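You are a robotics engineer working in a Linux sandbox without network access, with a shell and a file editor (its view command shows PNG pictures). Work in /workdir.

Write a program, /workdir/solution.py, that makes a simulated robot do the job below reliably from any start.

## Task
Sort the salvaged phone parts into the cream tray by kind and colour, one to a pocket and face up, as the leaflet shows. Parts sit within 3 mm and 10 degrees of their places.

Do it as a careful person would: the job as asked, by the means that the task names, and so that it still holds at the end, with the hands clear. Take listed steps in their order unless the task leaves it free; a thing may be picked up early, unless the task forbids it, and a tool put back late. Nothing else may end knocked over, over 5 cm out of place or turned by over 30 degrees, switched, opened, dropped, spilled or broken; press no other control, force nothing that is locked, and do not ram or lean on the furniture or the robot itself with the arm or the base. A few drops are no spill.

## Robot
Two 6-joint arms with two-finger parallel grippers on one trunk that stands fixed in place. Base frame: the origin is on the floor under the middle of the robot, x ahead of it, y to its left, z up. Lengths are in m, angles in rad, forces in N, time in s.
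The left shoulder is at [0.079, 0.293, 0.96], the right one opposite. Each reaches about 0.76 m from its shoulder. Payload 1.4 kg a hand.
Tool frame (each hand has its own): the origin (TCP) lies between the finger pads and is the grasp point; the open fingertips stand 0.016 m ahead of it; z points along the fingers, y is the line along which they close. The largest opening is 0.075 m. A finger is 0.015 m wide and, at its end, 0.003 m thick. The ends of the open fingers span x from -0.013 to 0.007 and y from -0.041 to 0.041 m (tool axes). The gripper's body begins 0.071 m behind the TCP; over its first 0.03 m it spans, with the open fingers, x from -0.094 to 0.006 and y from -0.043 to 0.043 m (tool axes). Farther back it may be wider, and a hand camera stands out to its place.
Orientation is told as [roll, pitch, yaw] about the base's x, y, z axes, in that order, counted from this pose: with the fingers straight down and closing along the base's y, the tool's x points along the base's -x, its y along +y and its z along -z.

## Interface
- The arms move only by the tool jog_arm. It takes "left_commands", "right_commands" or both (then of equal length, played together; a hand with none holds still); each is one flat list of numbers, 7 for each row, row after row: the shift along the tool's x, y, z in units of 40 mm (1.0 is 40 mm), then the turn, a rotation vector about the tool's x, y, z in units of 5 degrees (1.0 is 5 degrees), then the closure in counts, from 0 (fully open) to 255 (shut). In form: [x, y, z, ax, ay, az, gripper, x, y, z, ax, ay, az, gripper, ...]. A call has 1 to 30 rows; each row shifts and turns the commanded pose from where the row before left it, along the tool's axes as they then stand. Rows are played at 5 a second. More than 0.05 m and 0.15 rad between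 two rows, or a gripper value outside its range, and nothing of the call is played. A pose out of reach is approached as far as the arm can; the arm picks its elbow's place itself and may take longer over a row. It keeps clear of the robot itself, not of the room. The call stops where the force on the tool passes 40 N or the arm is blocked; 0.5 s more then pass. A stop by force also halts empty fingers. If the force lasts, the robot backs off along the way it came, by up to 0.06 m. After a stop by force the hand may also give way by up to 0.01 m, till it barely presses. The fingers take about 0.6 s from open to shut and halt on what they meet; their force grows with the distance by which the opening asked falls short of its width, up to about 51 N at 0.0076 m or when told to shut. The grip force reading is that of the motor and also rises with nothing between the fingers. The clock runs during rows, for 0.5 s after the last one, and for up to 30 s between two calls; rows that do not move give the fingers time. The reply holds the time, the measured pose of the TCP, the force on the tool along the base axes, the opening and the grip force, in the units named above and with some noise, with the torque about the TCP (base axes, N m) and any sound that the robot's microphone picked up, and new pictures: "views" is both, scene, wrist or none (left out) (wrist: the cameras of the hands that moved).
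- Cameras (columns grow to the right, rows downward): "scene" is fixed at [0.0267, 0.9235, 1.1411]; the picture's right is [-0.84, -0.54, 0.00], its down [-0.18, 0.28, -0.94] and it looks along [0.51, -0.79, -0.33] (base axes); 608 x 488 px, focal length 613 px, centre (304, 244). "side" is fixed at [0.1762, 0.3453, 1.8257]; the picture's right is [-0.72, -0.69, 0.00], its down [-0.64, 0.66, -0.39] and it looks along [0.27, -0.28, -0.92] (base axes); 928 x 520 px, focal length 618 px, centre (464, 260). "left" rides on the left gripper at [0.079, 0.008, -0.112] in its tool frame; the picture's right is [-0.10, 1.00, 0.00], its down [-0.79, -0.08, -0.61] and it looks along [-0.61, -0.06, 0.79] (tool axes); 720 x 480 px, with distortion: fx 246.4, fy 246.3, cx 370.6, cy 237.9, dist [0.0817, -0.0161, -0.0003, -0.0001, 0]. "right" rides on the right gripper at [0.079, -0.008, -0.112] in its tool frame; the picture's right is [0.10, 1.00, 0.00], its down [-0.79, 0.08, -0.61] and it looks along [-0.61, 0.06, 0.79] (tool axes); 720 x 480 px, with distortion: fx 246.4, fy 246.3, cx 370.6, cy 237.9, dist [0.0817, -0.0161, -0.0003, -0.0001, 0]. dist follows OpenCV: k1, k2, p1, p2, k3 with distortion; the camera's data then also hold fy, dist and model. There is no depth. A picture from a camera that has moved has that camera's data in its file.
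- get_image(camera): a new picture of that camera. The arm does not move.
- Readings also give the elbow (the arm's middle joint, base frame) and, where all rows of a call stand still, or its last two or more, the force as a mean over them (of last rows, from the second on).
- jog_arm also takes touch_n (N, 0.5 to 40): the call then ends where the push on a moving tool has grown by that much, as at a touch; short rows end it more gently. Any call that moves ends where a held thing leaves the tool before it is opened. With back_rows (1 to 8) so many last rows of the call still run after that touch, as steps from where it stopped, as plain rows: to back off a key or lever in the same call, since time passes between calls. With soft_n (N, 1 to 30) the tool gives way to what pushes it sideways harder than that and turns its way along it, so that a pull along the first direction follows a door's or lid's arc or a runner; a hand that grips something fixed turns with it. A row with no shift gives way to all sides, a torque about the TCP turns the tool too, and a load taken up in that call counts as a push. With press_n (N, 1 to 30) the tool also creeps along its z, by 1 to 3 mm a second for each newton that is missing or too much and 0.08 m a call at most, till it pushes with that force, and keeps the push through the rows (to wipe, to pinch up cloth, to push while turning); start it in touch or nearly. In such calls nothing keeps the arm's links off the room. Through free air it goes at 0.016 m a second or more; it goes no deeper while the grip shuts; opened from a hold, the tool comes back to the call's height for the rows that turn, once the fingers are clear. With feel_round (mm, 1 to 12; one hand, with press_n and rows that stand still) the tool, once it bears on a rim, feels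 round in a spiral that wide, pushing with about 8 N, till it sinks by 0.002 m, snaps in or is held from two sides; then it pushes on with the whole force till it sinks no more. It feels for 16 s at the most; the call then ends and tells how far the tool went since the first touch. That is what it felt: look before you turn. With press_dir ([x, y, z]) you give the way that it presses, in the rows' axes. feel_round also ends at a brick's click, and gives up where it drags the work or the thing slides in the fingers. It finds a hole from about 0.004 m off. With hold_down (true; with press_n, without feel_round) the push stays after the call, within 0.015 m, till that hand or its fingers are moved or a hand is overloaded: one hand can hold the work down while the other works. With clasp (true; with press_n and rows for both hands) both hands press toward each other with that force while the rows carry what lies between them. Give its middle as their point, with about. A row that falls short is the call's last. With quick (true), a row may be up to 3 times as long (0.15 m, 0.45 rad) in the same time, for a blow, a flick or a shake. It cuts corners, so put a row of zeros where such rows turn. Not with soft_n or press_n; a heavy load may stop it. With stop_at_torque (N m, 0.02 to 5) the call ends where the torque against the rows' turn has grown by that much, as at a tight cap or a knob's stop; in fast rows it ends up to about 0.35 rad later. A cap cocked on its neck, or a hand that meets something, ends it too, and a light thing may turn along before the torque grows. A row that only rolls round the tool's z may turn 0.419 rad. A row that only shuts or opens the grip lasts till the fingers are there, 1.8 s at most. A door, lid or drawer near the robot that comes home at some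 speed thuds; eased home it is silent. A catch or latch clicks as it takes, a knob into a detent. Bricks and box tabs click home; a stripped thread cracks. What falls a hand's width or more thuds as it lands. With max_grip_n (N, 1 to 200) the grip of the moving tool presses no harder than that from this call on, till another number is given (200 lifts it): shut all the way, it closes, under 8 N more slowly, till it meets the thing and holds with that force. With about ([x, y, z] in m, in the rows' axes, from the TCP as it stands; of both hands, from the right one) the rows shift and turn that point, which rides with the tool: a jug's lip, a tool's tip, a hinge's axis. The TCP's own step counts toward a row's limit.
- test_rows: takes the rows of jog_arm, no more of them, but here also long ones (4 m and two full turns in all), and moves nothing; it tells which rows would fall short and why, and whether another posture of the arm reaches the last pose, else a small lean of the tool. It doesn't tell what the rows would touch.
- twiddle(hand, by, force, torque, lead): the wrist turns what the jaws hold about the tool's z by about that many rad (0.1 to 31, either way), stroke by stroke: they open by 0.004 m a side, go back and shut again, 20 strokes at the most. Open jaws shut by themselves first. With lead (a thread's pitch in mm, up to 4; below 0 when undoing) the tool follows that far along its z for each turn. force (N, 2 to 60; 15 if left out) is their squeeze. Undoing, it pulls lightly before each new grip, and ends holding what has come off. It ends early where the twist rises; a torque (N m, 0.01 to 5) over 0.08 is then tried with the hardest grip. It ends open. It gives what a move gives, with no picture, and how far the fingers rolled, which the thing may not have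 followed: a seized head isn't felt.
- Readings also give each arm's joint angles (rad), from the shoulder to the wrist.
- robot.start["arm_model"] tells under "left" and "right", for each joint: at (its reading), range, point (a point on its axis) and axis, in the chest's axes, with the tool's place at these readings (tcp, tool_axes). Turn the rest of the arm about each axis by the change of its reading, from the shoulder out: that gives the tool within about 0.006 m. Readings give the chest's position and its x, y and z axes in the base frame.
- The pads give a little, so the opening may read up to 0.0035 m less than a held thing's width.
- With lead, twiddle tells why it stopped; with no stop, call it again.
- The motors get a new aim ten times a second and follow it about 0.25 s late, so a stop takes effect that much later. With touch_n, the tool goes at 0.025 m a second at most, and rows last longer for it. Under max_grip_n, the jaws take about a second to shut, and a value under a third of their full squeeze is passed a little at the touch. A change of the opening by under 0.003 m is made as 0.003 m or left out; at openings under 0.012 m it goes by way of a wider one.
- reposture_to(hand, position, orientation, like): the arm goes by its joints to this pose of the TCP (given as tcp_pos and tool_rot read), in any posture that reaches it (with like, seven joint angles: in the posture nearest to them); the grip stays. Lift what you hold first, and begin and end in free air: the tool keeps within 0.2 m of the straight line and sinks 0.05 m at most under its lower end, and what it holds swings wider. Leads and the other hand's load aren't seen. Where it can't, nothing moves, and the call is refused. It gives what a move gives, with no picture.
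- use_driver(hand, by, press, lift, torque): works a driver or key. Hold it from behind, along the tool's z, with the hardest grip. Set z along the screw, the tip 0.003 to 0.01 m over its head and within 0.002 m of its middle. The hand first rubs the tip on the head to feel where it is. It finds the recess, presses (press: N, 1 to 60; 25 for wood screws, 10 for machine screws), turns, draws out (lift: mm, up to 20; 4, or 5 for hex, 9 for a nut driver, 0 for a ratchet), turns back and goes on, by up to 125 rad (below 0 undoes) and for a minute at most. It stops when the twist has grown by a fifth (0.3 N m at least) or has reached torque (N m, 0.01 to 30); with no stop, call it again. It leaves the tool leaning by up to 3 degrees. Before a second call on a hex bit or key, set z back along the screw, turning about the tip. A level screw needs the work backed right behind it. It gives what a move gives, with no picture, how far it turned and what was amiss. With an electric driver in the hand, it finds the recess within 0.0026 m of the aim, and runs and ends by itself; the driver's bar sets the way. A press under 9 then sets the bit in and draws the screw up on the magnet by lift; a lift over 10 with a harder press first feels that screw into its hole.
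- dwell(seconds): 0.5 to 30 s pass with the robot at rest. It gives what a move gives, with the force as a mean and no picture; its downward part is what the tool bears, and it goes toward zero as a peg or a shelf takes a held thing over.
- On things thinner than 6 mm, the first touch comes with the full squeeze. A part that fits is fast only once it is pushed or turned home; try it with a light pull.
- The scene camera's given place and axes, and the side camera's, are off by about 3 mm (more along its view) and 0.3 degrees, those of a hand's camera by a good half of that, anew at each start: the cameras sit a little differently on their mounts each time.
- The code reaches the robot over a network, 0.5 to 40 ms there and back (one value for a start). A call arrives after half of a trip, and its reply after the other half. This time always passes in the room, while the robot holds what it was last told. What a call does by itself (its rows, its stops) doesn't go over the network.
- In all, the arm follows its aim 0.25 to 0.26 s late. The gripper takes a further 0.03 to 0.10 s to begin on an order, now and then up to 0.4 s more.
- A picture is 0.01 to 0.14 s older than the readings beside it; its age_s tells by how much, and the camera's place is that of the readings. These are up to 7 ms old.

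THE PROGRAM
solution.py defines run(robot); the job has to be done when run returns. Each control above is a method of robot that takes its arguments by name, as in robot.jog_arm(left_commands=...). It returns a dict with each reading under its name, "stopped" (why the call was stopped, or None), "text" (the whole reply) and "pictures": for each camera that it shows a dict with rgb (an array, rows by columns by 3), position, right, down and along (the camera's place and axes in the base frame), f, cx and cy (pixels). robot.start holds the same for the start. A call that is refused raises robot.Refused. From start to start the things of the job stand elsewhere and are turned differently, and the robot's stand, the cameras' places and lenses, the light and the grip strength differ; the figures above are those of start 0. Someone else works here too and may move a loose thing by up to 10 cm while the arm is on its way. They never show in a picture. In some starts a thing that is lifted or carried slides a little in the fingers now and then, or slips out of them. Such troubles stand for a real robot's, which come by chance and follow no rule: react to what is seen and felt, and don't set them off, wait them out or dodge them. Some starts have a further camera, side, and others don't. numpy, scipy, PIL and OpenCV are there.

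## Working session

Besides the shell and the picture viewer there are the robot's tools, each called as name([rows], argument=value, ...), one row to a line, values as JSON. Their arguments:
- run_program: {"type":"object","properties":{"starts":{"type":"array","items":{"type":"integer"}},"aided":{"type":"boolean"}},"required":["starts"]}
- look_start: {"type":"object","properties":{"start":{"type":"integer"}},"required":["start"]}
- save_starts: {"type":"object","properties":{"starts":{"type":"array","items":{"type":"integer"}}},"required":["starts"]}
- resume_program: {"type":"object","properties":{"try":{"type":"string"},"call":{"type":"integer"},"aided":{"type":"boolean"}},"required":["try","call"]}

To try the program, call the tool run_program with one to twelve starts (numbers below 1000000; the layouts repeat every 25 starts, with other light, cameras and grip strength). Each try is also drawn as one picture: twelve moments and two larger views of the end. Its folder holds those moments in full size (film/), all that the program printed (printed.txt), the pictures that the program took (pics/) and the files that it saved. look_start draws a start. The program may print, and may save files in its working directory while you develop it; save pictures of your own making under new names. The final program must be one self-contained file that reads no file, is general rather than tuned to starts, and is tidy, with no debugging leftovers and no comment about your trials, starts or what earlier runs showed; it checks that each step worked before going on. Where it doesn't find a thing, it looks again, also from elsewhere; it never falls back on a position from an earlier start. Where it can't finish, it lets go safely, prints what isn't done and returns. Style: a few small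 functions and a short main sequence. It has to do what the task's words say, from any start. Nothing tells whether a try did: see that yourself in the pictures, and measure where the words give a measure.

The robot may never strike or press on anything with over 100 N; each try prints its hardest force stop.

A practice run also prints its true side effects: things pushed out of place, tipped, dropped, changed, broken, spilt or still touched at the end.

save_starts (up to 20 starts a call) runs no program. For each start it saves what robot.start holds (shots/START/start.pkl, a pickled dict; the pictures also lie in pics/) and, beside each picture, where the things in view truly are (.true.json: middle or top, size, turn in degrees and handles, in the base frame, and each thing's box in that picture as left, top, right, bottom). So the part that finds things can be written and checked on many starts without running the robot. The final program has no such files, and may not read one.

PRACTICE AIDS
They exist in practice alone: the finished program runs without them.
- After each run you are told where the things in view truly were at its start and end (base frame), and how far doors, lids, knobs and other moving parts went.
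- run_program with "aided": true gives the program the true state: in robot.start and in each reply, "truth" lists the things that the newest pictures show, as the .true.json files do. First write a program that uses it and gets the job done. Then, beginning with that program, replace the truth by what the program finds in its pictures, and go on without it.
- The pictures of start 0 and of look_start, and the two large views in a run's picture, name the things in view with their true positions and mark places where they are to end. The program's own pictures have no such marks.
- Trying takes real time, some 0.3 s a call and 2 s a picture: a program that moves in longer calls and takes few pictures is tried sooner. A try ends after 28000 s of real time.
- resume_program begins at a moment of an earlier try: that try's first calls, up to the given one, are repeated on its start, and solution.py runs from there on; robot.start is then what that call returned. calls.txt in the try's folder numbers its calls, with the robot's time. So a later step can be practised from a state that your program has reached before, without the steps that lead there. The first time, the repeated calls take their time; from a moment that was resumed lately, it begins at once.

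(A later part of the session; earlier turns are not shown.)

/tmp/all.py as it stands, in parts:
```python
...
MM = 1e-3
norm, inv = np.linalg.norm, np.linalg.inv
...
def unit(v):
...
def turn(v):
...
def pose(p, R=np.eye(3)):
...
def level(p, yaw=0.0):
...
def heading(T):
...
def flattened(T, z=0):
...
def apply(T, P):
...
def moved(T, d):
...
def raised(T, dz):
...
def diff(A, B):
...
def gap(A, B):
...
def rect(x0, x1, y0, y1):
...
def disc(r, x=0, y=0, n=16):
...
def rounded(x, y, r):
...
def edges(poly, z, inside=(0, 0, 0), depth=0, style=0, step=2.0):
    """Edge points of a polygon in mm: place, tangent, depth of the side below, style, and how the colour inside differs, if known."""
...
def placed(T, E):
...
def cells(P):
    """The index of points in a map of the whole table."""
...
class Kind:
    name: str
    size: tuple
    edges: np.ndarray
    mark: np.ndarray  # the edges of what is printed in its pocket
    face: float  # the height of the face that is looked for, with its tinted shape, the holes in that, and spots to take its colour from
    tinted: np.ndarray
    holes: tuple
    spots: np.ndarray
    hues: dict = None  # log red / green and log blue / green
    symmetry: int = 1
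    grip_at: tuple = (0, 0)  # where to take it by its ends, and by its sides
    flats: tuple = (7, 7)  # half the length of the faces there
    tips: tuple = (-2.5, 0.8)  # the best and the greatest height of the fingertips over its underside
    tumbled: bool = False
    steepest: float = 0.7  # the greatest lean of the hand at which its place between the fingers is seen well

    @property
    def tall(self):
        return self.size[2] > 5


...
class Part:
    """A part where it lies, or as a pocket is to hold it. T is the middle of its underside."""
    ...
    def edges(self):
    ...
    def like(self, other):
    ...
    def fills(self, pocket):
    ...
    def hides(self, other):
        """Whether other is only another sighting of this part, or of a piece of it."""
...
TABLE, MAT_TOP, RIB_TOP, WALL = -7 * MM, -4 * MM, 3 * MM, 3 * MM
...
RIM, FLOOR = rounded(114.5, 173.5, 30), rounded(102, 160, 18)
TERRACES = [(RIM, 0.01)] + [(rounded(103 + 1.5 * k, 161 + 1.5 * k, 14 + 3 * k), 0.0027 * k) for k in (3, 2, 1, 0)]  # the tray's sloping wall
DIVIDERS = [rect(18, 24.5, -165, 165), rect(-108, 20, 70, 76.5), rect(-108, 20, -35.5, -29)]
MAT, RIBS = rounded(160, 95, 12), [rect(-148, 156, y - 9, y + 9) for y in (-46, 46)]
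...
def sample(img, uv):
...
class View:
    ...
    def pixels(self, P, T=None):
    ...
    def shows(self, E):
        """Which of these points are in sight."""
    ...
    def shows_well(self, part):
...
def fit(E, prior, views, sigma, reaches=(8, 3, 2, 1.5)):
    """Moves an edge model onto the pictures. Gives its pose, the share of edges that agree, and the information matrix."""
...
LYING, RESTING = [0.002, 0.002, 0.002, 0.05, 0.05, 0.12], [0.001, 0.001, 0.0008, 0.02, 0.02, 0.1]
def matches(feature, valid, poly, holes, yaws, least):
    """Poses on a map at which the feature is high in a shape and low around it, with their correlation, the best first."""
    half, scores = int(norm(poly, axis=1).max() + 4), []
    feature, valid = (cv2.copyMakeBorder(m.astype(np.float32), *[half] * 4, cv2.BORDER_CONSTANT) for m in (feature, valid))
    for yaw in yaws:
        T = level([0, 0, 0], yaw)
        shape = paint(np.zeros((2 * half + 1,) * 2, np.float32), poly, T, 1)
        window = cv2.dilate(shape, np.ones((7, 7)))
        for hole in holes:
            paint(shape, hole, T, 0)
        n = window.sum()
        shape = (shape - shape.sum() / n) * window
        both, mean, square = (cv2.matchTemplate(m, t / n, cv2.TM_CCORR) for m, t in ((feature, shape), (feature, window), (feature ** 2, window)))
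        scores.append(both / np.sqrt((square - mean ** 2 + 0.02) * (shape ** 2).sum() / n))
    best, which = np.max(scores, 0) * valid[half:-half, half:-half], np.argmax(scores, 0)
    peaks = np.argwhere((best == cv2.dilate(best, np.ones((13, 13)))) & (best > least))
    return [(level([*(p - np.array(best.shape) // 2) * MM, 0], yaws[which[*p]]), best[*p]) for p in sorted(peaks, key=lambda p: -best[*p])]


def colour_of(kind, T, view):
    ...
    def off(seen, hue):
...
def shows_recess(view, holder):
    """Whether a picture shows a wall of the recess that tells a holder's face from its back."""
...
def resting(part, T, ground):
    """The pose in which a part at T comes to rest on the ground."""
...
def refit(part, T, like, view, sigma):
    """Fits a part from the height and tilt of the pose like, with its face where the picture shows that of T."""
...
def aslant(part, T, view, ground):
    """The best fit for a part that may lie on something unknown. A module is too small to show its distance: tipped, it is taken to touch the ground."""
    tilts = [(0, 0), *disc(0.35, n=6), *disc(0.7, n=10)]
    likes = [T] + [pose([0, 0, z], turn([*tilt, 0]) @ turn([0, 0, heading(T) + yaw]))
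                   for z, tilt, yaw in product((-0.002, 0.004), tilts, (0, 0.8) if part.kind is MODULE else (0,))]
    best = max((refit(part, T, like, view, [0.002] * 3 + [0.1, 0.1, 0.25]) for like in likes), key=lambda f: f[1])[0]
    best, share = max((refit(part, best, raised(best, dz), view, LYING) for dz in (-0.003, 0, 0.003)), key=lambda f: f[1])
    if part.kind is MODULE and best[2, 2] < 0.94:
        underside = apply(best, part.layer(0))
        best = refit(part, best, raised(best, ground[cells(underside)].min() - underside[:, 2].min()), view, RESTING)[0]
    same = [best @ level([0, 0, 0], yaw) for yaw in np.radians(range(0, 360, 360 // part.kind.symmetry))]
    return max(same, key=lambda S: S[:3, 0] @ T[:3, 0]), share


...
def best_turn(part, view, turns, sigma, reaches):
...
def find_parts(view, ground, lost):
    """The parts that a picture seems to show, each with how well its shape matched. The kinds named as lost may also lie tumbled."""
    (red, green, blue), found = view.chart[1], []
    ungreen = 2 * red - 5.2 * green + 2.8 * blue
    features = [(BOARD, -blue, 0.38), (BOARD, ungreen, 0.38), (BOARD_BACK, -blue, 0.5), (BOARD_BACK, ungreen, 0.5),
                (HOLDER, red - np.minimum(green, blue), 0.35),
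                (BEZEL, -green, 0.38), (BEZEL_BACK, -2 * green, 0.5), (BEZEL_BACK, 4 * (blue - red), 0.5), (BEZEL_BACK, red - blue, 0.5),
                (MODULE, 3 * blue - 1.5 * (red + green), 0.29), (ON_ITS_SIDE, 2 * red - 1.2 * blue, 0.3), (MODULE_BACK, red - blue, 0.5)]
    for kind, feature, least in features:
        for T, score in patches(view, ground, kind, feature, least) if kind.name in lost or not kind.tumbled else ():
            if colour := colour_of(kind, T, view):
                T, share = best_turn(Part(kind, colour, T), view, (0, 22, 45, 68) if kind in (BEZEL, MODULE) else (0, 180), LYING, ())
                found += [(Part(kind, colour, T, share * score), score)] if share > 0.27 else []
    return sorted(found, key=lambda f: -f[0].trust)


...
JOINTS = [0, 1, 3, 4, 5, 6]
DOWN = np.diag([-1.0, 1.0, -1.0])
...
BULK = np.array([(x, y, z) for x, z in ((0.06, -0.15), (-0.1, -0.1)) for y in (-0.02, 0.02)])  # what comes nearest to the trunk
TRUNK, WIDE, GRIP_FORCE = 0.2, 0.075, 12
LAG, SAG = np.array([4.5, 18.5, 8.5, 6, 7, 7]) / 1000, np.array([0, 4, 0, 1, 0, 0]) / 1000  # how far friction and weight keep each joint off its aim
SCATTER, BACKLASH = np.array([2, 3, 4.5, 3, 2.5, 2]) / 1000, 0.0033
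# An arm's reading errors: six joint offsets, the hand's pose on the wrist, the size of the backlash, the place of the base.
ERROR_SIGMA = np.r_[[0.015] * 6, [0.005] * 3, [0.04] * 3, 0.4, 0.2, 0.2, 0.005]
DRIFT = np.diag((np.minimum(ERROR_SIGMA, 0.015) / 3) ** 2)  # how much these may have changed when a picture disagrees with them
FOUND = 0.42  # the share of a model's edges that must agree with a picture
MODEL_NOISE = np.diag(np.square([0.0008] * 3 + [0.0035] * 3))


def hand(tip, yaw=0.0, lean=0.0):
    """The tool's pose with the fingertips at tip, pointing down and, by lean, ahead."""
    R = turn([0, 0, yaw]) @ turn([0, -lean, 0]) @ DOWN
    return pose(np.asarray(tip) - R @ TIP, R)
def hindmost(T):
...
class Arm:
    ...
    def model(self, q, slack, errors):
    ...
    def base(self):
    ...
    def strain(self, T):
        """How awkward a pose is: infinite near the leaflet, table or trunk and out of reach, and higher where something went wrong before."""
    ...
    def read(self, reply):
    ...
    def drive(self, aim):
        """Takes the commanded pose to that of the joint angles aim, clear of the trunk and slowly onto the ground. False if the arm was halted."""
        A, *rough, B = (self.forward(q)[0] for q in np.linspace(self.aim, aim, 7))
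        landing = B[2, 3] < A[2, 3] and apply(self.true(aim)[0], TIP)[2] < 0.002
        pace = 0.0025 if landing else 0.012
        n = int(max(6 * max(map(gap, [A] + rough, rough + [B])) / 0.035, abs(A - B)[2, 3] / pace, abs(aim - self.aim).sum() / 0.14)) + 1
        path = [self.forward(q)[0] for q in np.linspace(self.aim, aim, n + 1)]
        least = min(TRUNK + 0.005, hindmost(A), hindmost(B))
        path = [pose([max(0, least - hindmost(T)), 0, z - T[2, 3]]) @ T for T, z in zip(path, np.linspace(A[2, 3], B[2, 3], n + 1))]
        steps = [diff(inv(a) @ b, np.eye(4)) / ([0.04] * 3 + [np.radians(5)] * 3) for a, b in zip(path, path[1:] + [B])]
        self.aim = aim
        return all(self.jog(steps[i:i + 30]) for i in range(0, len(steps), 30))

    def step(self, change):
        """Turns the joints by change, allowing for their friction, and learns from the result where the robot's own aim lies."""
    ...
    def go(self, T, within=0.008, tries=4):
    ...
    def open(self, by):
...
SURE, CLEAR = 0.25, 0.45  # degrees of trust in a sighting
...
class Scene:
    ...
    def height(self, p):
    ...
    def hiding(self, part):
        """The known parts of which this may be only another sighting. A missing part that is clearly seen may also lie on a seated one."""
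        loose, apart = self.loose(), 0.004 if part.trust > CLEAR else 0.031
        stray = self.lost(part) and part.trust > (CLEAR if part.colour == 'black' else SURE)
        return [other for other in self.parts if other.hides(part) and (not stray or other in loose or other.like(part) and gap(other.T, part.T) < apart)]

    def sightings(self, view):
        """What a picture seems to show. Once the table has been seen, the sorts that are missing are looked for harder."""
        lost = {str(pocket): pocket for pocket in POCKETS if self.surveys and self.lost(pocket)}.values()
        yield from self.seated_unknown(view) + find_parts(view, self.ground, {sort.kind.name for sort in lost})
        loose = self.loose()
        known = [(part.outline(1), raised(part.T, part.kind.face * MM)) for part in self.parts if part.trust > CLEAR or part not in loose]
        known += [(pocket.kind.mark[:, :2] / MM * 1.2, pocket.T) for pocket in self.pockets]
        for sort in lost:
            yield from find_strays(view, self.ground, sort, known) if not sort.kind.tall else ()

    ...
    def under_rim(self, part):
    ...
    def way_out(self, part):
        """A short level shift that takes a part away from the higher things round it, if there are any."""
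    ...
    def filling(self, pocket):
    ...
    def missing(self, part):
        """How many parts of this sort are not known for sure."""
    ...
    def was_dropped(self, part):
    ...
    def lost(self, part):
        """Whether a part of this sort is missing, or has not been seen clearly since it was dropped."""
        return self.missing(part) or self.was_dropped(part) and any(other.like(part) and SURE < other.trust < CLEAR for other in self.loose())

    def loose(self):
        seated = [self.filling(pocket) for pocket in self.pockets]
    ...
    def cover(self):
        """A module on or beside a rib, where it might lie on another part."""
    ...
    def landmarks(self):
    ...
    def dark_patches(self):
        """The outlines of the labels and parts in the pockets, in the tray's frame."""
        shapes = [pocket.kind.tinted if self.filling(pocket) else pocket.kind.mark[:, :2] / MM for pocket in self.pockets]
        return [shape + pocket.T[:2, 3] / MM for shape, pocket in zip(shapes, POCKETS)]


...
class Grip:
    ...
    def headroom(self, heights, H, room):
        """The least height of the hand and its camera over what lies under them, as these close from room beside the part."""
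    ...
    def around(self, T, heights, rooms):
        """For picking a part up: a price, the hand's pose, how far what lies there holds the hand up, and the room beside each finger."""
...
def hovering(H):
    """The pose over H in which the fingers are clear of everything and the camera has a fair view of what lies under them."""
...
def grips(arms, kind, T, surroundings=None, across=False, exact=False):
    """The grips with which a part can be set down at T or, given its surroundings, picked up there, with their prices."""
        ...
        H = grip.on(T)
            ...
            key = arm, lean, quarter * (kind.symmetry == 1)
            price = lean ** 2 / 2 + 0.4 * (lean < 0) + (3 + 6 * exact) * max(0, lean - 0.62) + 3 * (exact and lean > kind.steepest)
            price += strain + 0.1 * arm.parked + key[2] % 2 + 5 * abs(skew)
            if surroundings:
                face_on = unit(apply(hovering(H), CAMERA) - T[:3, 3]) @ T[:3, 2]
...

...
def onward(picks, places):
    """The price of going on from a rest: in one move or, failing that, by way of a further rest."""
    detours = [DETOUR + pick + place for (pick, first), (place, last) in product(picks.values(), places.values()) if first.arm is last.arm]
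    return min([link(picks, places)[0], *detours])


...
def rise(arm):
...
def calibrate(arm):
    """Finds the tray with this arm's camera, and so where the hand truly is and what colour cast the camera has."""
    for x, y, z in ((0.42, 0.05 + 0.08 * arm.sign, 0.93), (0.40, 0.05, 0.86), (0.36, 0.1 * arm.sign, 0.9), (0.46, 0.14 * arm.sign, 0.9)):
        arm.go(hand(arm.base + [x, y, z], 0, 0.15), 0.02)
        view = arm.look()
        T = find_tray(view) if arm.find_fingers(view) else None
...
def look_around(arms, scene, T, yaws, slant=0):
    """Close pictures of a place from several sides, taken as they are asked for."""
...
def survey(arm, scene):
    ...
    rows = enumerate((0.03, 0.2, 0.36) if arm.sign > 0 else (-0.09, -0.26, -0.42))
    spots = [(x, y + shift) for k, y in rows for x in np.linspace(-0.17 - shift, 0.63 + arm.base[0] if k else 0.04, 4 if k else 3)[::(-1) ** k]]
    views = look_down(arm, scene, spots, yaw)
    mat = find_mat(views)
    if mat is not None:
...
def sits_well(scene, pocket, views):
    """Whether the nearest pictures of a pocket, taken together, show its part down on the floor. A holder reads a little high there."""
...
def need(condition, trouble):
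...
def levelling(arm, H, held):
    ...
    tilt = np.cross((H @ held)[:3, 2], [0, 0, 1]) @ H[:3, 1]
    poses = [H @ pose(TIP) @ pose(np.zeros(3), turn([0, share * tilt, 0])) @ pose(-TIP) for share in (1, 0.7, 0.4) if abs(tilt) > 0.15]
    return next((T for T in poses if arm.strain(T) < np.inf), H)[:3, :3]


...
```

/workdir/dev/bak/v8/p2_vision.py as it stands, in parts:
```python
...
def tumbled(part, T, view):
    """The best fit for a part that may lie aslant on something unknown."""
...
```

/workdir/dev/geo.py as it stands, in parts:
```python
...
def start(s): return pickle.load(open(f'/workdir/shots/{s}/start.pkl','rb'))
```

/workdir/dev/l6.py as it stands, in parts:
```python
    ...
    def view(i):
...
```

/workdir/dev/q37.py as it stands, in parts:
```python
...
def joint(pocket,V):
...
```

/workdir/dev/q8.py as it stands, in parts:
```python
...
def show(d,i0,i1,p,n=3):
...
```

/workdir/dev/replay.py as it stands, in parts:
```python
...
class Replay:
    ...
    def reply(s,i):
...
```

```bash
cd /workdir/dev; awk 'length>120 {s=$0; sub(/^ +/,"",s); printf "%d:%s|", NR, substr(s,1,26)}' /tmp/all.py
```

```text
1:"""Sorts the phone parts i|79:"""Edge points of a polygo|83:rows += [[*(a + (b - a) * |110:face: float  # the height |127:PLATE = np.array([(-11.5, |130:LINE, FACING, DYED = 1, 2,|131:DARK, LIGHT, GOLD, LENS, O|135:edges(disc(2.2, -7.4, -9.5|141:edges(WINDOW[::-1], 1.5, d|143:np.array([*product((-6, 6)|145:np.vstack([edges(FRAME, 2.|148:np.vstack([edges(rect(-6.9|149:edges(rect(-7, 7, -7, 7), |154:[[*corner * MM, z * MM, 0,|155:None, 13.7, rect(3, 4, -7,|158:BOARD_BACK = replace(BOARD|192:x, y = (np.linspace(-half,|196:a, b = ((part.outline(marg|203:twist = abs((heading(inv(p|205:return self.like(pocket) a|211:return gap(self.T, other.T|222:TERRACES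 = [(RIM, 0.01)] +|230:lines = np.array([[(-11, 0|237:root = np.array([(7, 0, -1|248:"""A hand camera's picture|296:"""The middle of a map of |315:dye = unit(E[:, 8:] - outs|338:return shifts[k + 1] + 0.2|342:"""Moves an edge model ont|369:"""Poses on a map at which|371:feature, valid = (cv2.copy|380:both, mean, square = (cv2.|384:return [(level([*(p - np.a|388:"""The colour of a part of|390:return np.log(np.maximum(s|401:right = np.vstack([logs(ki|405:right = off(seen, 0).mean(|418:across = np.log(sample(vie|431:*slope, z = linprog([0, 0,|444:"""The best fit for a part|449:best, share = max((refit(p|458:"""A part's pose near part|459:T = fit(part.edges, part.T|460:rests = [resting(part, mov|461:firsts = [refit(part, T, r|462:best = max((refit(part, S,|468:"""The poses on the ground|471:for T, score in matches(np|485:"""The parts that a pictur|490:(BEZEL, -green, 0.38), (BE|491:(MODULE, 3 * blue - 1.5 * |495:T, share = best_turn(Part(|501:"""Like find_parts, for a |509:part.T, share = best_turn(|524:for outline in cv2.findCon|553:shifts = -rays * view.T[2,|559:best = max(best, (np.exp(-|580:T, share, _ = fit(placed(i|589:TIP, CAMERA = np.array([0.|590:BELLY = np.array([(-0.092 |591:BULK = np.array([(x, y, z)|593:LAG, SAG = np.array([4.5, |595:# An arm's reading errors:|597:DRIFT = np.diag((np.minimu|618:chest = pose(robot.start['|620:self.points, self.axes = a|664:"""The readings at which t|669:if q is not None and q[2] |673:"""How awkward a pose is: |681:return limits + 0.25 / (q[|684:T = pose(reply[self.side +|688:q = q + np.linalg.lstsq(np|701:"""Takes the commanded pos|705:n = int(max(6 * max(map(ga|708:path = [pose([max(0, least|714:"""Turns the joints by cha|721:self.aim = self.aim + turn|740:"""Creeps up on T, to with|751:if not self.step(min(chang|785:"""The hand's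 pose by the |786:centre, steepness = pose((|790:near, far = (fit(placed(in|796:"""Updates the reading err|837:layers = [(poly, T, z) for|841:layers += [(rect(-x - 3, x|873:"""The known parts of whic|876:return [other for other in|879:"""What a picture seems to|883:known = [(part.outline(1),|889:"""Adds the parts in a pic|941:return self.missing(part) |960:return np.vstack([placed(p|964:shapes = [pocket.kind.tint|971:HEMMED_IN, DETOUR = 5, 12 |974:for u in np.linspace(0, 1,|976:RESTS = sorted(product((-0|997:"""The hand's pose with th|1013:"""The least height of the|1021:"""For picking a part up: |1035:"""The pose over H in whic|1040:"""The grips with which a |1047:price = lean ** 2 / 2 + 0.|1051:price += grip.around(T, *s|1064:detours = [DETOUR + pick +|1076:"""The grips that let a tu|1081:"""The next move toward a |1084:across = kind.symmetry == |1098:best = min(best, (price + |1149:"""Updates a part's pose f|1162:for x, y, z in ((0.42, 0.0|1209:if not any(shows_recess(vi|1217:spots = [(x, y + shift) fo|1236:"""Whether the nearest pic|1237:views = sorted((view for v|1240:starts = [pocket.T] + [poc|1242:return share > 0.47 and re|1250:spots = [apply(scene.tray,|1252:for pocket, well in [(pock|1294:"""The hand's axes near th|1296:poses = [H @ pose(TIP) @ p|1325:need((not scene.under_rim(|1330:"""Draws a module that the|1389:H = min(poses, key=lambda |1410:"""Takes a part one move t|1417:if part.kind.tall and scen|
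```

```bash
cd /workdir/dev; cat > e7.py <<'EOF'
L=open('/tmp/all.py').read().split('\n');E=[]
def R(n,count,text): E.append((n,count,text.strip('\n').split('\n')))
R(1,1,'''
"""Sorts the phone parts into the pockets of the tray.

Edge models of the parts and the tray are fitted to the pictures of the hand cameras. The tray's printed labels also
show where a hand truly is, which corrects the arm's readings. Each part is carried straight to its pocket, or by way
of a free place on the table where one grip won't do, and every step is checked in a new picture.
All places are told from the middle of the tray's floor, where it is first seen.
"""''')
R(79,1,'''
    """Edge points of a polygon in mm: place, tangent, depth of the side below, style and the contrast of the inside."""''')
R(83,1,'''
        tangent = (b - a) / norm(b - a)
        rows += [[*(a + (b - a) * (i + 0.5) / n) * MM, z * MM, *tangent, 0, depth * MM, style, *inside]
                 for i in range(n)]''')
R(110,4,'''
    face: float  # the height of the face that is looked for
    tinted: np.ndarray  # the shape on that face that stands out in a picture
    holes: tuple  # the holes in that shape
    spots: np.ndarray  # where its colour is read''')
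R(127,36,'''
LINE, FACING, DYED = 1, 2, 3  # styles of edge: a printed line, one seen only from its side, the end of a part's colour
DARK, LIGHT, GOLD = (-0.6, -0.6, -0.5), (0.6, 0.6, 0.5), (0.9, 0.4, -0.3)
LENS, ORANGE = (-0.3, 0.3, 1.1), (0.75, 0, -0.75)
DYES = {'red': (0.91, 0.27, 0.32), 'yellow': (0.77, 0.59, 0.24), 'purple': (0.6, 0.39, 0.7)}

PLATE = np.array([(-11.5, -19.8), (-8.5, -22), (2, -22), (2, -12), (11.5, -12), (11.5, 3.7), (8, 3.7), (8, 15),
                  (3, 15), (3, 22), (-11.5, 22)])
SHIELD, PORT = rect(-10.6, -2.3, 13.8, 21.7), rect(-11.5, -4.1, -4.5, 4.5)
BOARD = Kind(
    'board', (23, 44, 3.2),
    np.vstack([edges(PLATE, 0.7, DARK, 0.7), edges(SHIELD, 2.9), edges(PORT, 3.1),
               edges(disc(2.2, -7.4, -9.5, 8), 2.2, GOLD), edges(rect(7.9, 9.5, -8.3, 2.3), 2.4, GOLD, step=2.5)]),
    mark=edges(rect(-5.72, 5.72, -10.95, 10.95), 0, DARK, step=3.7), face=1, tinted=PLATE, holes=(SHIELD, PORT),
    spots=np.array([*product((2, 4), range(-9, 14, 3)), *product((-6, -8), (7, 9, 11))]),
    hues={'blue': (-0.38, 0.3), 'green': (-0.5, -0.48), 'black': (0.02, -0.04)}, grip_at=(-3.5, -4), flats=(5, 7))

CARD, WINDOW, RECESS = rect(-7.3, 7.3, -18, 18), rect(-5.4, 5.4, -15.4, 1.2), rect(-5.4, 5.4, 3.3, 15.6)
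HOLDER = Kind(
    'holder', (15, 36, 2),
    np.vstack([edges(CARD, 1.5, depth=1.5, style=DYED, step=[1.2, 2.5]),
               edges(WINDOW[::-1], 1.5, depth=1.5, style=DYED, step=[1.5, 2.5]),
               edges(rect(-4.5, 4.5, -15.4, -13), 1, DARK, step=[1.5, 2.5])[7:13]]),
    mark=edges(rect(-3.8, 3.8, -8.95, 8.95), 0, DARK, step=3.5), face=1.5, tinted=CARD, holes=(WINDOW,),
    spots=np.array([*product((-6, 6), range(-16, 17, 4)), *product((-3, 0, 3), (-16.7, 3, 9, 16))]),
    hues={'red': (1.02, 0.1), 'yellow': (0.21, -0.72), 'purple': (0.34, 0.5)}, flats=(7, 18))

FRAME = rounded(16, 16, 8.2)
BEZEL = Kind(
    'bezel', (32, 32, 3),
    np.vstack([edges(FRAME, 2.3, depth=2.3), edges(disc(9.5, n=24), 3, DARK), edges(disc(3.7, n=10), 3, LENS)]),
    mark=edges(disc(7.44), 0, style=LINE), face=3, tinted=disc(9.5), holes=(), spots=disc(13.5),
    symmetry=4, steepest=0.6)

BASE, BODY, STRIPE = rect(-7, 7, -7, 7), rect(-2.6, 3.6, -6.5, 6.5), rect(2.5, 4.4, -6.9, 6.9)
MODULE = Kind(
    'module', (14, 14, 7.5),
    np.vstack([edges(rect(-6.9, 6.9, -6.9, 6.9), 6, depth=6), edges(rect(-6.4, 6.4, -6.4, 6.4), 6, LIGHT, style=FACING),
               edges(BASE, 0.8, -np.array(GOLD), style=FACING), edges(disc(4.7), 7.3, DARK),
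               edges(disc(2.1, n=10), 7.3, LENS)]),
    mark=edges(disc(2.8), 0, style=LINE), face=7.2, tinted=disc(1.9), holes=(), spots=disc(6.2),
    symmetry=4, tips=(2.5, 4), steepest=0.5)

ON_ITS_SIDE = Kind(
    'module', (7.5, 14, 14),
    np.vstack([edges(BODY, 13.5, depth=13, step=[1.5, 2]), edges(STRIPE, 13.8, ORANGE, step=1.5),
               [[*corner * MM, z * MM, 0, 0, 1, 0, 0, 0, 0, 0] for corner in BODY for z in (2.5, 5.5, 8.5, 11.5)]]),
    mark=None, face=13.7, tinted=rect(3, 4, -7, 7), holes=(), spots=disc(5) * [0, 1],
    grip_at=(-2, 0), flats=(3, 7), tips=(2, 6), tumbled=True)
MODULE_BACK = Kind(
    'module', (14, 14, 7.5), np.vstack([edges(BASE, 7.5), edges(BASE * 0.95, 7, DARK, 5.5, FACING)]),
    mark=None, face=7.5, tinted=BASE, holes=(), spots=disc(5), symmetry=4, tips=(2, 3.5), tumbled=True)
BOARD_BACK = replace(BOARD, edges=edges(PLATE[::-1] * [1, -1], 3.1, DARK, 0.7), face=3.1, tinted=PLATE * [1, -1],
                     holes=(), spots=BOARD.spots * [1, -1], grip_at=(-3.5, 4), tumbled=True)
BEZEL_BACK = replace(BEZEL, edges=edges(FRAME, 3, depth=2.3), tinted=FRAME, tumbled=True)
HOLDER_BACK = replace(HOLDER, tumbled=True)

''' + '@@')
R(192,1,'''
        halves = np.array(self.kind.size[:2]) / 2 + margin
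        x, y = (np.linspace(-half, half, int(2 * half / step) + 2) for half in halves)''')
R(196,1,'''
        a, b = (np.float32(part.outline(margin / 2) @ part.T[:2, :2].T + part.T[:2, 3] / MM) for part in (self, other))''')
R(203,3,'''
        """Whether this part lies in the pocket as it should: of its sort, face up, straight and down on the floor."""
        n = self.kind.symmetry
        twist = abs((heading(inv(pocket.T) @ self.T) * n + np.pi) % (2 * np.pi) - np.pi) / n
        face_up = self.T[2, 2] > 0.997 and not self.kind.tumbled and not self.perched
        in_place = twist < 0.16 and gap(self.T, pocket.T) < 0.0021 and self.T[2, 3] < 0.0014
        return self.like(pocket) and face_up and in_place''')
R(211,1,'''
        near = gap(self.T, other.T) < (0.012 if other.trust > 0.7 * self.trust else 0.031)
        return near and (not self.kind.tall or other.kind is BEZEL)''')
R(222,1,'''
TERRACES = [(RIM, 0.01)] + [(rounded(103 + 1.5 * k, 161 + 1.5 * k, 14 + 3 * k), 0.0027 * k) for k in (3, 2, 1, 0)]''')
R(230,1,'''
    """The edges of the fingers that the hand's camera sees, in the tool's frame."""
    lines = MM * np.array([[(-11, 0.05, 9.3), (-26, 0.45, -7.5)], [(6.3, 3.9, 9), (6.3, 7.6, -11)],
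                           [(6.3, 10.3, -19), (6.3, 19.6, -41)]])''')
R(236,2,'''
    """Convex sets of points that enclose the gripper, in the tool's frame."""
    finger = np.array([(7, 0, 16), (7, 4, 16), (-8, 0, 15), (7, 9, -14), (-30, 0, -14)]) * MM
    root = np.array([(7, 0, -14), (7, 9, -14), (-30, 0, -14), (7, 26, -57), (7, 26, -75), (-60, 0, -45),
                     (-60, 0, -75), (7, 0, -75)]) * MM''')
R(248,1,'''
    """A hand camera's picture: its pose T, the tray's pose if T was taken from that, and what the hand leaves free."""''')
R(296,1,'''
        """A map of what lies ahead of the camera: its middle, the logarithms of its colours, and where it is of use."""''')
R(315,1,'''
        dye = unit(E[:, 8:] - outside * (E[:, 8:] * outside).sum(1, keepdims=True))  # blind to shadows on the ground''')
R(338,1,'''
    between = 0.25 * np.clip((a - c) / np.minimum(a - 2 * b + c, -1e-6), -1, 1)
    return shifts[k + 1] + between, np.clip((peaks[i, k] - 6) / 14, 0, 1)''')
R(342,1,'''
    """Moves an edge model onto the pictures. Gives its pose, the share of edges that agree, and the information."""''')
R(369,1,'''
    """Poses on a map at which the feature is high in a shape and low around it, with their correlation, best first."""''')
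R(371,1,'''
    feature, valid = (np.pad(m.astype(np.float32), half) for m in (feature, valid))''')
R(380,1,'''
        both, mean, square = (cv2.matchTemplate(m, t / n, cv2.TM_CCORR)
                              for m, t in ((feature, shape), (feature, window), (feature ** 2, window)))''')
R(384,1,'''
    return [(level([*(p - np.array(best.shape) // 2) * MM, 0], yaws[which[*p]]), best[*p])
            for p in sorted(peaks, key=lambda p: -best[*p])]''')
R(388,3,'''
    """The colour of such a part at T, or None if the picture shows something else. Bezels and modules are black."""
    def logs(spots):
        P = apply(T, np.c_[spots, [kind.face] * len(spots)] * MM)
        return np.log(np.maximum(sample(view.img, view.pixels(P)[None])[0], 0) + 12)''')
R(401,1,'''
        even = np.vstack([logs(kind.spots * r) for r in (0.2, 0.55, 0.9)]).std(0).max() < 0.08
        right = even and off(seen, 0).mean() < 0.3''')
R(405,1,'''
        stripe = np.median(logs(kind.spots + [3.4, 0]) - seen, 0)
        right = off(seen, 0).mean() < 0.25 and (stripe @ [[1, 1], [0, 0], [0, -1]] > 0.35).all()''')
R(418,1,'''
        uv = view.pixels(apply(T, np.insert(P, 2, HOLDER.face, 2) * MM))
        across = np.log(sample(view.img, uv).mean(1).clip(0) + 8)''')
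R(431,1,'''
    under = ground[cells(P + T[:3, 3])]
    *slope, z = linprog([0, 0, 1], -np.c_[P[:, :2], np.ones(len(P))], -under, bounds=(-0.8, 0.8)).x''')
R(444,1,'''
    """The best fit for a part that may lie on something unknown.

    A module is too small to show its distance: tipped, it is taken to touch the ground.
    """''')
R(449,1,'''
    fits = [refit(part, best, raised(best, dz), view, LYING) for dz in (-0.003, 0, 0.003)]
    best, share = max(fits, key=lambda f: f[1])''')
R(458,5,'''
    """A part's pose near part.T and the share of its edges that agree: on the ground, if enough agree with that."""
    reaches = max(5, spread * 3000), 5, 3, 2, 1.5
    T = fit(part.edges, part.T, [view], [spread, spread, 0.001, 0.02, 0.02, 0.1], reaches)[0]
    shifts = [(0, 0), *disc(0.003, n=6), *disc(0.007, n=8)]
    rests = [resting(part, moved(T, [*shift, 0, 0, 0, 0]), ground) for shift in shifts]
    distinct = {tuple(np.rint(rest[2] * [12, 12, 0, 700])): rest for rest in rests}.values()
    firsts = [refit(part, T, rest, view, RESTING)[0] for rest in distinct]
    fits = [refit(part, S, resting(part, S, ground), view, RESTING) for S in firsts]
    best = max(fits, key=lambda f: f[1] + 0.06 * (f[0][2, 2] > 0.999))''')
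R(468,1,'''
    """The poses on the ground at which a feature of the view's chart has a part's shape, with how well it matches."""''')
R(471,1,'''
    feature = np.where(valid, feature - np.median(feature[valid]), 0)
    for T, score in matches(feature, valid, kind.tinted, kind.holes, yaws, least)[:30]:''')
R(485,1,'''
    """The parts that a picture seems to show, with how well each matched. Kinds named as lost may also lie tumbled."""''')
R(488,4,'''
    features = [
        (BOARD, -blue, 0.38), (BOARD, ungreen, 0.38), (BOARD_BACK, -blue, 0.5), (BOARD_BACK, ungreen, 0.5),
        (HOLDER, red - np.minimum(green, blue), 0.35), (BEZEL, -green, 0.38),
        (BEZEL_BACK, -2 * green, 0.5), (BEZEL_BACK, 4 * (blue - red), 0.5), (BEZEL_BACK, red - blue, 0.5),
        (MODULE, 3 * blue - 1.5 * (red + green), 0.29), (ON_ITS_SIDE, 2 * red - 1.2 * blue, 0.3),
        (MODULE_BACK, red - blue, 0.5)]''')
R(495,1,'''
                turns = (0, 22, 45, 68) if kind in (BEZEL, MODULE) else (0, 180)
                T, share = best_turn(Part(kind, colour, T), view, turns, LYING, ())''')
R(501,1,'''
    """Like find_parts, for a lost flat part: it is tried on the dark patches that the known outlines don't cover."""''')
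R(509,1,'''
            turns = (0, 22, 45, 68) if kind is BEZEL else (-20, 0, 20, 160, 180, 200)
            part.T, share = best_turn(part, view, turns, np.multiply(LYING, 1.5), (10,))''')
R(524,1,'''
    blue = cv2.morphologyEx(blue.T.astype(np.uint8), cv2.MORPH_OPEN, np.ones((9, 9)))
    for outline in cv2.findContours(blue, cv2.RETR_EXTERNAL, cv2.CHAIN_APPROX_SIMPLE)[0]:''')
R(553,1,'''
    shifts = -rays * view.T[2, 3] / rays[:, 2:] - P  # true pairs of label and blob agree on the tray's place''')
R(559,1,'''
                agreeing = np.exp(-((view.pixels(apply(T, P)) - uv) ** 2).sum(1) / 9).sum()
                best = max(best, (agreeing, T), key=lambda b: b[0])''')
R(580,1,'''
        sigma = [0.003, 0.003, 0.001, 0.005, 0.005, 0.025]
        T, share, _ = fit(placed(inv(tray), landmarks), guess, [view], sigma, (12, 5, 3, 2, 1.5))''')
R(589,9,'''
TRUNK, WIDE, GRIP_FORCE = 0.2, 0.075, 12
# In the tool's frame: the fingers' foremost corner, the camera, the hand's underside, and what comes nearest the trunk.
TIP, CAMERA = np.array([0.007, 0, 0.016]), np.array([0.079, 0, -0.112])
BELLY = np.array([(-0.092 * t - 0.008, y, 0.015 - 0.083 * t)
                  for t in np.linspace(0.5, 1, 10) for y in np.linspace(-0.045, 0.045, 15)])
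BULK = np.array([(x, y, z) for x, z in ((0.06, -0.15), (-0.1, -0.1)) for y in (-0.02, 0.02)])
# How far friction and weight keep each joint off its aim, how unevenly it stops, and the play in the first joint.
LAG, SAG = np.array([4.5, 18.5, 8.5, 6, 7, 7]) / 1000, np.array([0, 4, 0, 1, 0, 0]) / 1000
SCATTER, BACKLASH = np.array([2, 3, 4.5, 3, 2.5, 2]) / 1000, 0.0033
# An arm's reading errors: six joint offsets, the hand's pose on the wrist, the size of the play, the place of the base.
ERROR_SIGMA = np.r_[[0.015] * 6, [0.005] * 3, [0.04] * 3, 0.4, 0.2, 0.2, 0.005]
DRIFT = np.diag((np.minimum(ERROR_SIGMA, 0.015) / 3) ** 2)  # how much they may have changed if a picture disagrees''')
R(618,1,'''
        chest = framed(robot.start['chest position'], robot.start['chest axes'])''')
R(620,1,'''
        self.points = apply(chest, np.array(model['point'])[JOINTS])
        self.axes = np.array(model['axis'])[JOINTS] @ chest[:3, :3].T''')
R(664,1,'''
        """The readings at which the hand is truly at T with the elbow bent, as a straight arm sways, or None."""''')
R(669,1,'''
        inside = q is not None and (abs(q - self.limits.mean(1)) < np.ptp(self.limits, axis=1) / 2 - margin).all()
        if inside and q[2] > 0.42 + 2 * margin:''')
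R(673,1,'''
        """How awkward a pose is: infinite out of reach or near leaflet, table or trunk, and higher after a mishap."""''')
R(681,1,'''
        mishaps = sum(np.exp(-norm(diff(T, M) * [20, 20, 0, 4, 4, 4]) ** 2) for M in self.mishaps)
        return limits + 0.25 / (q[2] - 0.4) + mishaps''')
R(684,1,'''
        """Takes the joint angles from a reply, refined by the finer reading of the tool's pose."""
        R = Rotation.from_euler('xyz', reply[self.side + '_tool_rot']).as_matrix() @ DOWN
        T = pose(reply[self.side + '_tcp_pos'], R)''')
R(688,1,'''
        A, b = np.vstack([J * weights[:, None], np.eye(6)]), np.r_[diff(T, F) * weights, np.zeros(6)]
        q = q + np.linalg.lstsq(A, b, rcond=None)[0]''')
R(701,1,'''
        """Commands the pose of the joint angles aim, clear of the trunk and slowly near the ground. False if halted."""''')
R(705,1,'''
        sideways = 6 * max(map(gap, [A] + rough, rough + [B]))
        n = int(max(sideways / 0.035, abs(A - B)[2, 3] / pace, abs(aim - self.aim).sum() / 0.14)) + 1''')
R(708,1,'''
        path = [pose([max(0, least - hindmost(T)), 0, z - T[2, 3]]) @ T
                for T, z in zip(path, np.linspace(A[2, 3], B[2, 3], n + 1))]''')
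R(714,1,'''
        """Turns the joints by change, allowing for friction, and learns from the result where the robot's aim lies."""''')
R(721,1,'''
        surprise = np.clip(self.q + way * LAG - SAG - self.aim, -0.02, 0.02)
        self.aim = self.aim + turned * surprise * max(0.12, 1 / (self.steps + 0.5))''')
R(740,1,'''
        """Creeps up on T, to within so much sideways and in height. As joints stop unevenly, it turns few of them."""''')
R(751,1,'''
            costs = [norm(miss - J @ d) ** 2 + norm(J * (SCATTER * (d != 0) + 0.1 * abs(d))) ** 2 / 2 for d in changes]
            if not self.step(changes[np.argmin(costs)]):''')
R(785,2,'''
        """The hand's pose by the landmarks in a picture, the share that agree (None if few show), the information."""
        centre = pose((view.T @ inv(self.mount))[:3, 3])
        steepness = view.steepness(landmarks[:, :3]) * view.shows(landmarks)''')
R(790,1,'''
        E, sigma = placed(inv(centre), landmarks), np.repeat([0.0025, 0.008], 3)
        near, far = (fit(E, centre, [view], sigma * spread, (*reaches, 5, 3, 2, 1.5))''')
R(796,1,'''
        """Updates the reading errors from the hand's pose as seen with information H. False if they can't explain it."""''')
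R(837,1,'''
        """Maps the height of the table, the mats and the tray."""
        layers = [(poly, T, z) for T in self.mats.values()
                  for poly, z in ((MAT, MAT_TOP), (RIBS[0], RIB_TOP), (RIBS[1], RIB_TOP))]''')
R(841,1,'''
            layers += [(rect(-x - d, x + d, -y - d, y + d), pocket.T, z) for d, z in ((3, WALL), (1, 0))]''')
R(873,1,'''
        """The known parts of which this may be another sighting. A missing part, well seen, may lie on a seated one."""''')
R(876,1,'''
        return [other for other in self.parts if other.hides(part)
                and (not stray or other in loose or other.like(part) and gap(other.T, part.T) < apart)]''')
R(879,1,'''
        """What a picture seems to show. Once the table has been seen, the missing sorts are looked for harder."""''')
R(883,1,'''
        known = [(part.outline(1), raised(part.T, part.kind.face * MM))
                 for part in self.parts if part.trust > CLEAR or part not in loose]''')
R(889,1,'''
        """Adds the parts in a picture. Of two in one place the better stays, and of each sort only the best are sure."""''')
R(941,1,'''
        return self.missing(part) or self.was_dropped(part) and any(
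            other.like(part) and SURE < other.trust < CLEAR for other in self.loose())''')
R(959,2,'''
        """The edges by which the tray is recognised: of the labels, or of the parts that cover them."""
        pairs = [(self.filling(pocket), pocket) for pocket in self.pockets]
        return np.vstack([placed(part.T, part.edges[::3]) if part else placed(pocket.T, pocket.kind.mark)
                          for part, pocket in pairs])''')
R(964,1,'''
        shapes = [pocket.kind.tinted if self.filling(pocket) else pocket.kind.mark[:, :2] / MM
                  for pocket in self.pockets]''')
R(971,1,'''
HEMMED_IN, DETOUR = 5, 12  # the prices of a grip that would close above a module, and of a second rest on the way''')
R(973,2,'''
PAD = np.array([(0.007 - u * (0.015 + 0.022 * t), 0, 0.016 - 0.001 * u - 0.029 * t)  # the end of a finger's pad
                for u in np.linspace(0, 1, 31) for t in np.linspace(0, 0.4, 25)])''')
R(976,1,'''
RESTS = sorted(product((-0.155, -0.1, -0.03), np.arange(-0.36, 0.4, 0.035)),  # where parts may wait
               key=lambda p: abs(p[1]) + 2 * p[0])''')
R(997,1,'''
        """The hand's pose with the middle of what its slanting tips touch at the origin, and half that length."""''')
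R(1013,1,'''
        """The least height of hand and camera over what lies under them, as the fingers close from room away."""''')
R(1021,1,'''
        """For picking a part up: a price, the hand's pose, how far things hold the hand up, and each finger's room."""''')
R(1035,1,'''
    """The pose over H in which the fingers are clear of everything and the camera has a fair view under them."""''')
R(1040,1,'''
    """The grips with which a part can be set down at T or, given its surroundings, picked up there, with prices."""''')
R(1047,1,'''
            price = lean ** 2 / 2 + 0.4 * (lean < 0) + (3 + 6 * exact) * max(0, lean - 0.62)
            price += 3 * (exact and lean > kind.steepest)''')
R(1051,1,'''
                askew = 20 * (H[:3, 1] @ T[:3, 2]) ** 2 + 12 * H[2, 1] ** 2
                price += grip.around(T, *surroundings)[0] + askew + 10 * max(0, 0.55 - face_on)''')
R(1064,1,'''
    detours = [DETOUR + pick + place for (pick, first), (place, last) in product(picks.values(), places.values())
               if first.arm is last.arm]''')
R(1076,1,'''
    """The grips that let go a tumbled part taken with the greatest lean, so that it falls over onto its next side."""''')
R(1081,1,'''
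    """The next move toward a pocket, or aside if that is None: two grips, and the pocket or rest where it ends."""''')
R(1084,1,'''
    across = kind.symmetry == 1 and cheapest(grips(arms, kind, part.T, here)) > 2.5''')
R(1098,1,'''
            price += onward(there, places) + 0.5 if pocket else 0
            best = min(best, (price, *first, spot), key=lambda way: way[0])''')
R(1149,1,'''
    """Updates a part's pose from a close picture. False if it isn't there. Glare may hide its colour, not change it."""''')
R(1162,1,'''
    for x, y, z in ((0.42, 0.05 + 0.08 * arm.sign, 0.93), (0.40, 0.05, 0.86),
                    (0.36, 0.1 * arm.sign, 0.9), (0.46, 0.14 * arm.sign, 0.9)):''')
R(1209,1,'''
        views = look_around(arms, scene, part.T, (0, 0.8, -0.8, 1.5, -1.5), 0.55)
        if not any(shows_recess(view, part) for view in views):''')
R(1217,1,'''
    spots = [(x, y + shift) for k, y in rows
             for x in np.linspace(-0.17 - shift, 0.63 + arm.base[0] if k else 0.04, 4 if k else 3)[::(-1) ** k]]''')
R(1236,2,'''
    """Whether the nearest pictures of a pocket, taken together, show its part down on the floor."""
    views = [view for view in views if view.tray is scene.tray and view.shows_well(pocket)]
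    views = sorted(views, key=lambda view: gap(view.T, pocket.T))[:4]''')
R(1240,1,'''
    tilts = 0.09 * np.r_[np.eye(3)[:2], -np.eye(3)[:2]]
    starts = [pocket.T] + [pocket.T @ pose([0, 0, WALL / 2], turn(tilt)) for tilt in tilts]''')
R(1242,1,'''
    highest = 0.0015 if pocket.kind is HOLDER else 0.001  # a holder looks a little higher than it is
    return share > 0.47 and replace(pocket, T=flattened(T)).fills(pocket) and T[2, 3] < highest''')
R(1250,1,'''
        rows = (0.11, 0.02) if arm.sign > 0 else (-0.1,)
        spots = [apply(scene.tray, np.array([x, y, 0]))[:2] for y in rows for x in (-0.07, 0.04)]''')
R(1252,1,'''
    verdicts = [(pocket, sits_well(scene, pocket, views)) for pocket in scene.pockets if scene.filling(pocket)]
    for pocket, well in verdicts:''')
R(1294,1,'''
    """The hand's axes near H that bring a part which has pivoted between the pads as near level as the arm allows."""''')
R(1296,1,'''
    poses = [H @ pose(TIP) @ pose(np.zeros(3), turn([0, share * tilt, 0])) @ pose(-TIP)
             for share in (1, 0.7, 0.4) if abs(tilt) > 0.15]''')
R(1325,1,'''
    if scene.under_rim(part):
        need(arm.go(pose(scene.way_out(part)) @ raised(arm.T, 0.002)), 'it slipped')
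    need(rise(arm), 'it slipped')''')
R(1330,1,'''
    """Draws a module that the fingers can't get round toward open ground, their shut tips resting lightly on it."""''')
R(1389,1,'''
    H = min(poses, default=arm.T,
            key=lambda H: arm.strain(hovering(H)) - 200 * grip.headroom(heights, H, 0.003) + 2 * gap(H, np.eye(4)))''')
R(1410,1,'''
    """Takes a part one move toward its pocket, or aside. After a mishap it lets go and finds out where things are."""''')
R(1417,1,'''
        if hemmed_in(scene, part, first):''')
for n,c,t in sorted(E,reverse=True):
    if n==127: print(L[n-1][:30],'|',L[n+c-2][:40],'|',L[n+c-1][:30]);t=t[:-2]+['']
    L[n-1:n-1+c]=t
open('/workdir/dev/all.py','w').write('\n'.join(L))
EOF
python e7.py; python -m py_compile all.py; sed -n '104,116p;172,186p' all.py; awk 'length>120 {print NR": "$0}' all.py
```

```text
PLATE = np.array([(-11.5, -19. |  | 
def paint(canvas, poly, T, value):
    """Fills a polygon (mm, in the frame T) on a map with a pixel for each mm and the origin at its middle."""
    xy = (poly @ T[:2, :2].T + T[:2, 3] / MM + np.array(canvas.shape) // 2)[:, ::-1]
    return cv2.fillPoly(canvas, [(xy * 16).round().astype(np.int32)], float(value), shift=4)


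# ---------------------------------------------------------------- the things on the table (sizes in mm)

@dataclass(eq=False)
class Kind:
    name: str
    size: tuple
    edges: np.ndarray
               edges(BASE, 0.8, -np.array(GOLD), style=FACING), edges(disc(4.7), 7.3, DARK),
               edges(disc(2.1, n=10), 7.3, LENS)]),
    mark=edges(disc(2.8), 0, style=LINE), face=7.2, tinted=disc(1.9), holes=(), spots=disc(6.2),
    symmetry=4, tips=(2.5, 4), steepest=0.5)

ON_ITS_SIDE = Kind(
    'module', (7.5, 14, 14),
    np.vstack([edges(BODY, 13.5, depth=13, step=[1.5, 2]), edges(STRIPE, 13.8, ORANGE, step=1.5),
               [[*corner * MM, z * MM, 0, 0, 1, 0, 0, 0, 0, 0] for corner in BODY for z in (2.5, 5.5, 8.5, 11.5)]]),
    mark=None, face=13.7, tinted=rect(3, 4, -7, 7), holes=(), spots=disc(5) * [0, 1],
    grip_at=(-2, 0), flats=(3, 7), tips=(2, 6), tumbled=True)
MODULE_BACK = Kind(
    'module', (14, 14, 7.5), np.vstack([edges(BASE, 7.5), edges(BASE * 0.95, 7, DARK, 5.5, FACING)]),
    mark=None, face=7.5, tinted=BASE, holes=(), spots=disc(5), symmetry=4, tips=(2, 3.5), tumbled=True)
BOARD_BACK = replace(BOARD, edges=edges(PLATE[::-1] * [1, -1], 3.1, DARK, 0.7), face=3.1, tinted=PLATE * [1, -1],
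872:         """Updates the reading errors from the hand's pose as seen with information H. False if they can't explain it."""
969:         """Adds the parts in a picture. Of two in one place the better stays, and of each sort only the best are sure."""
```

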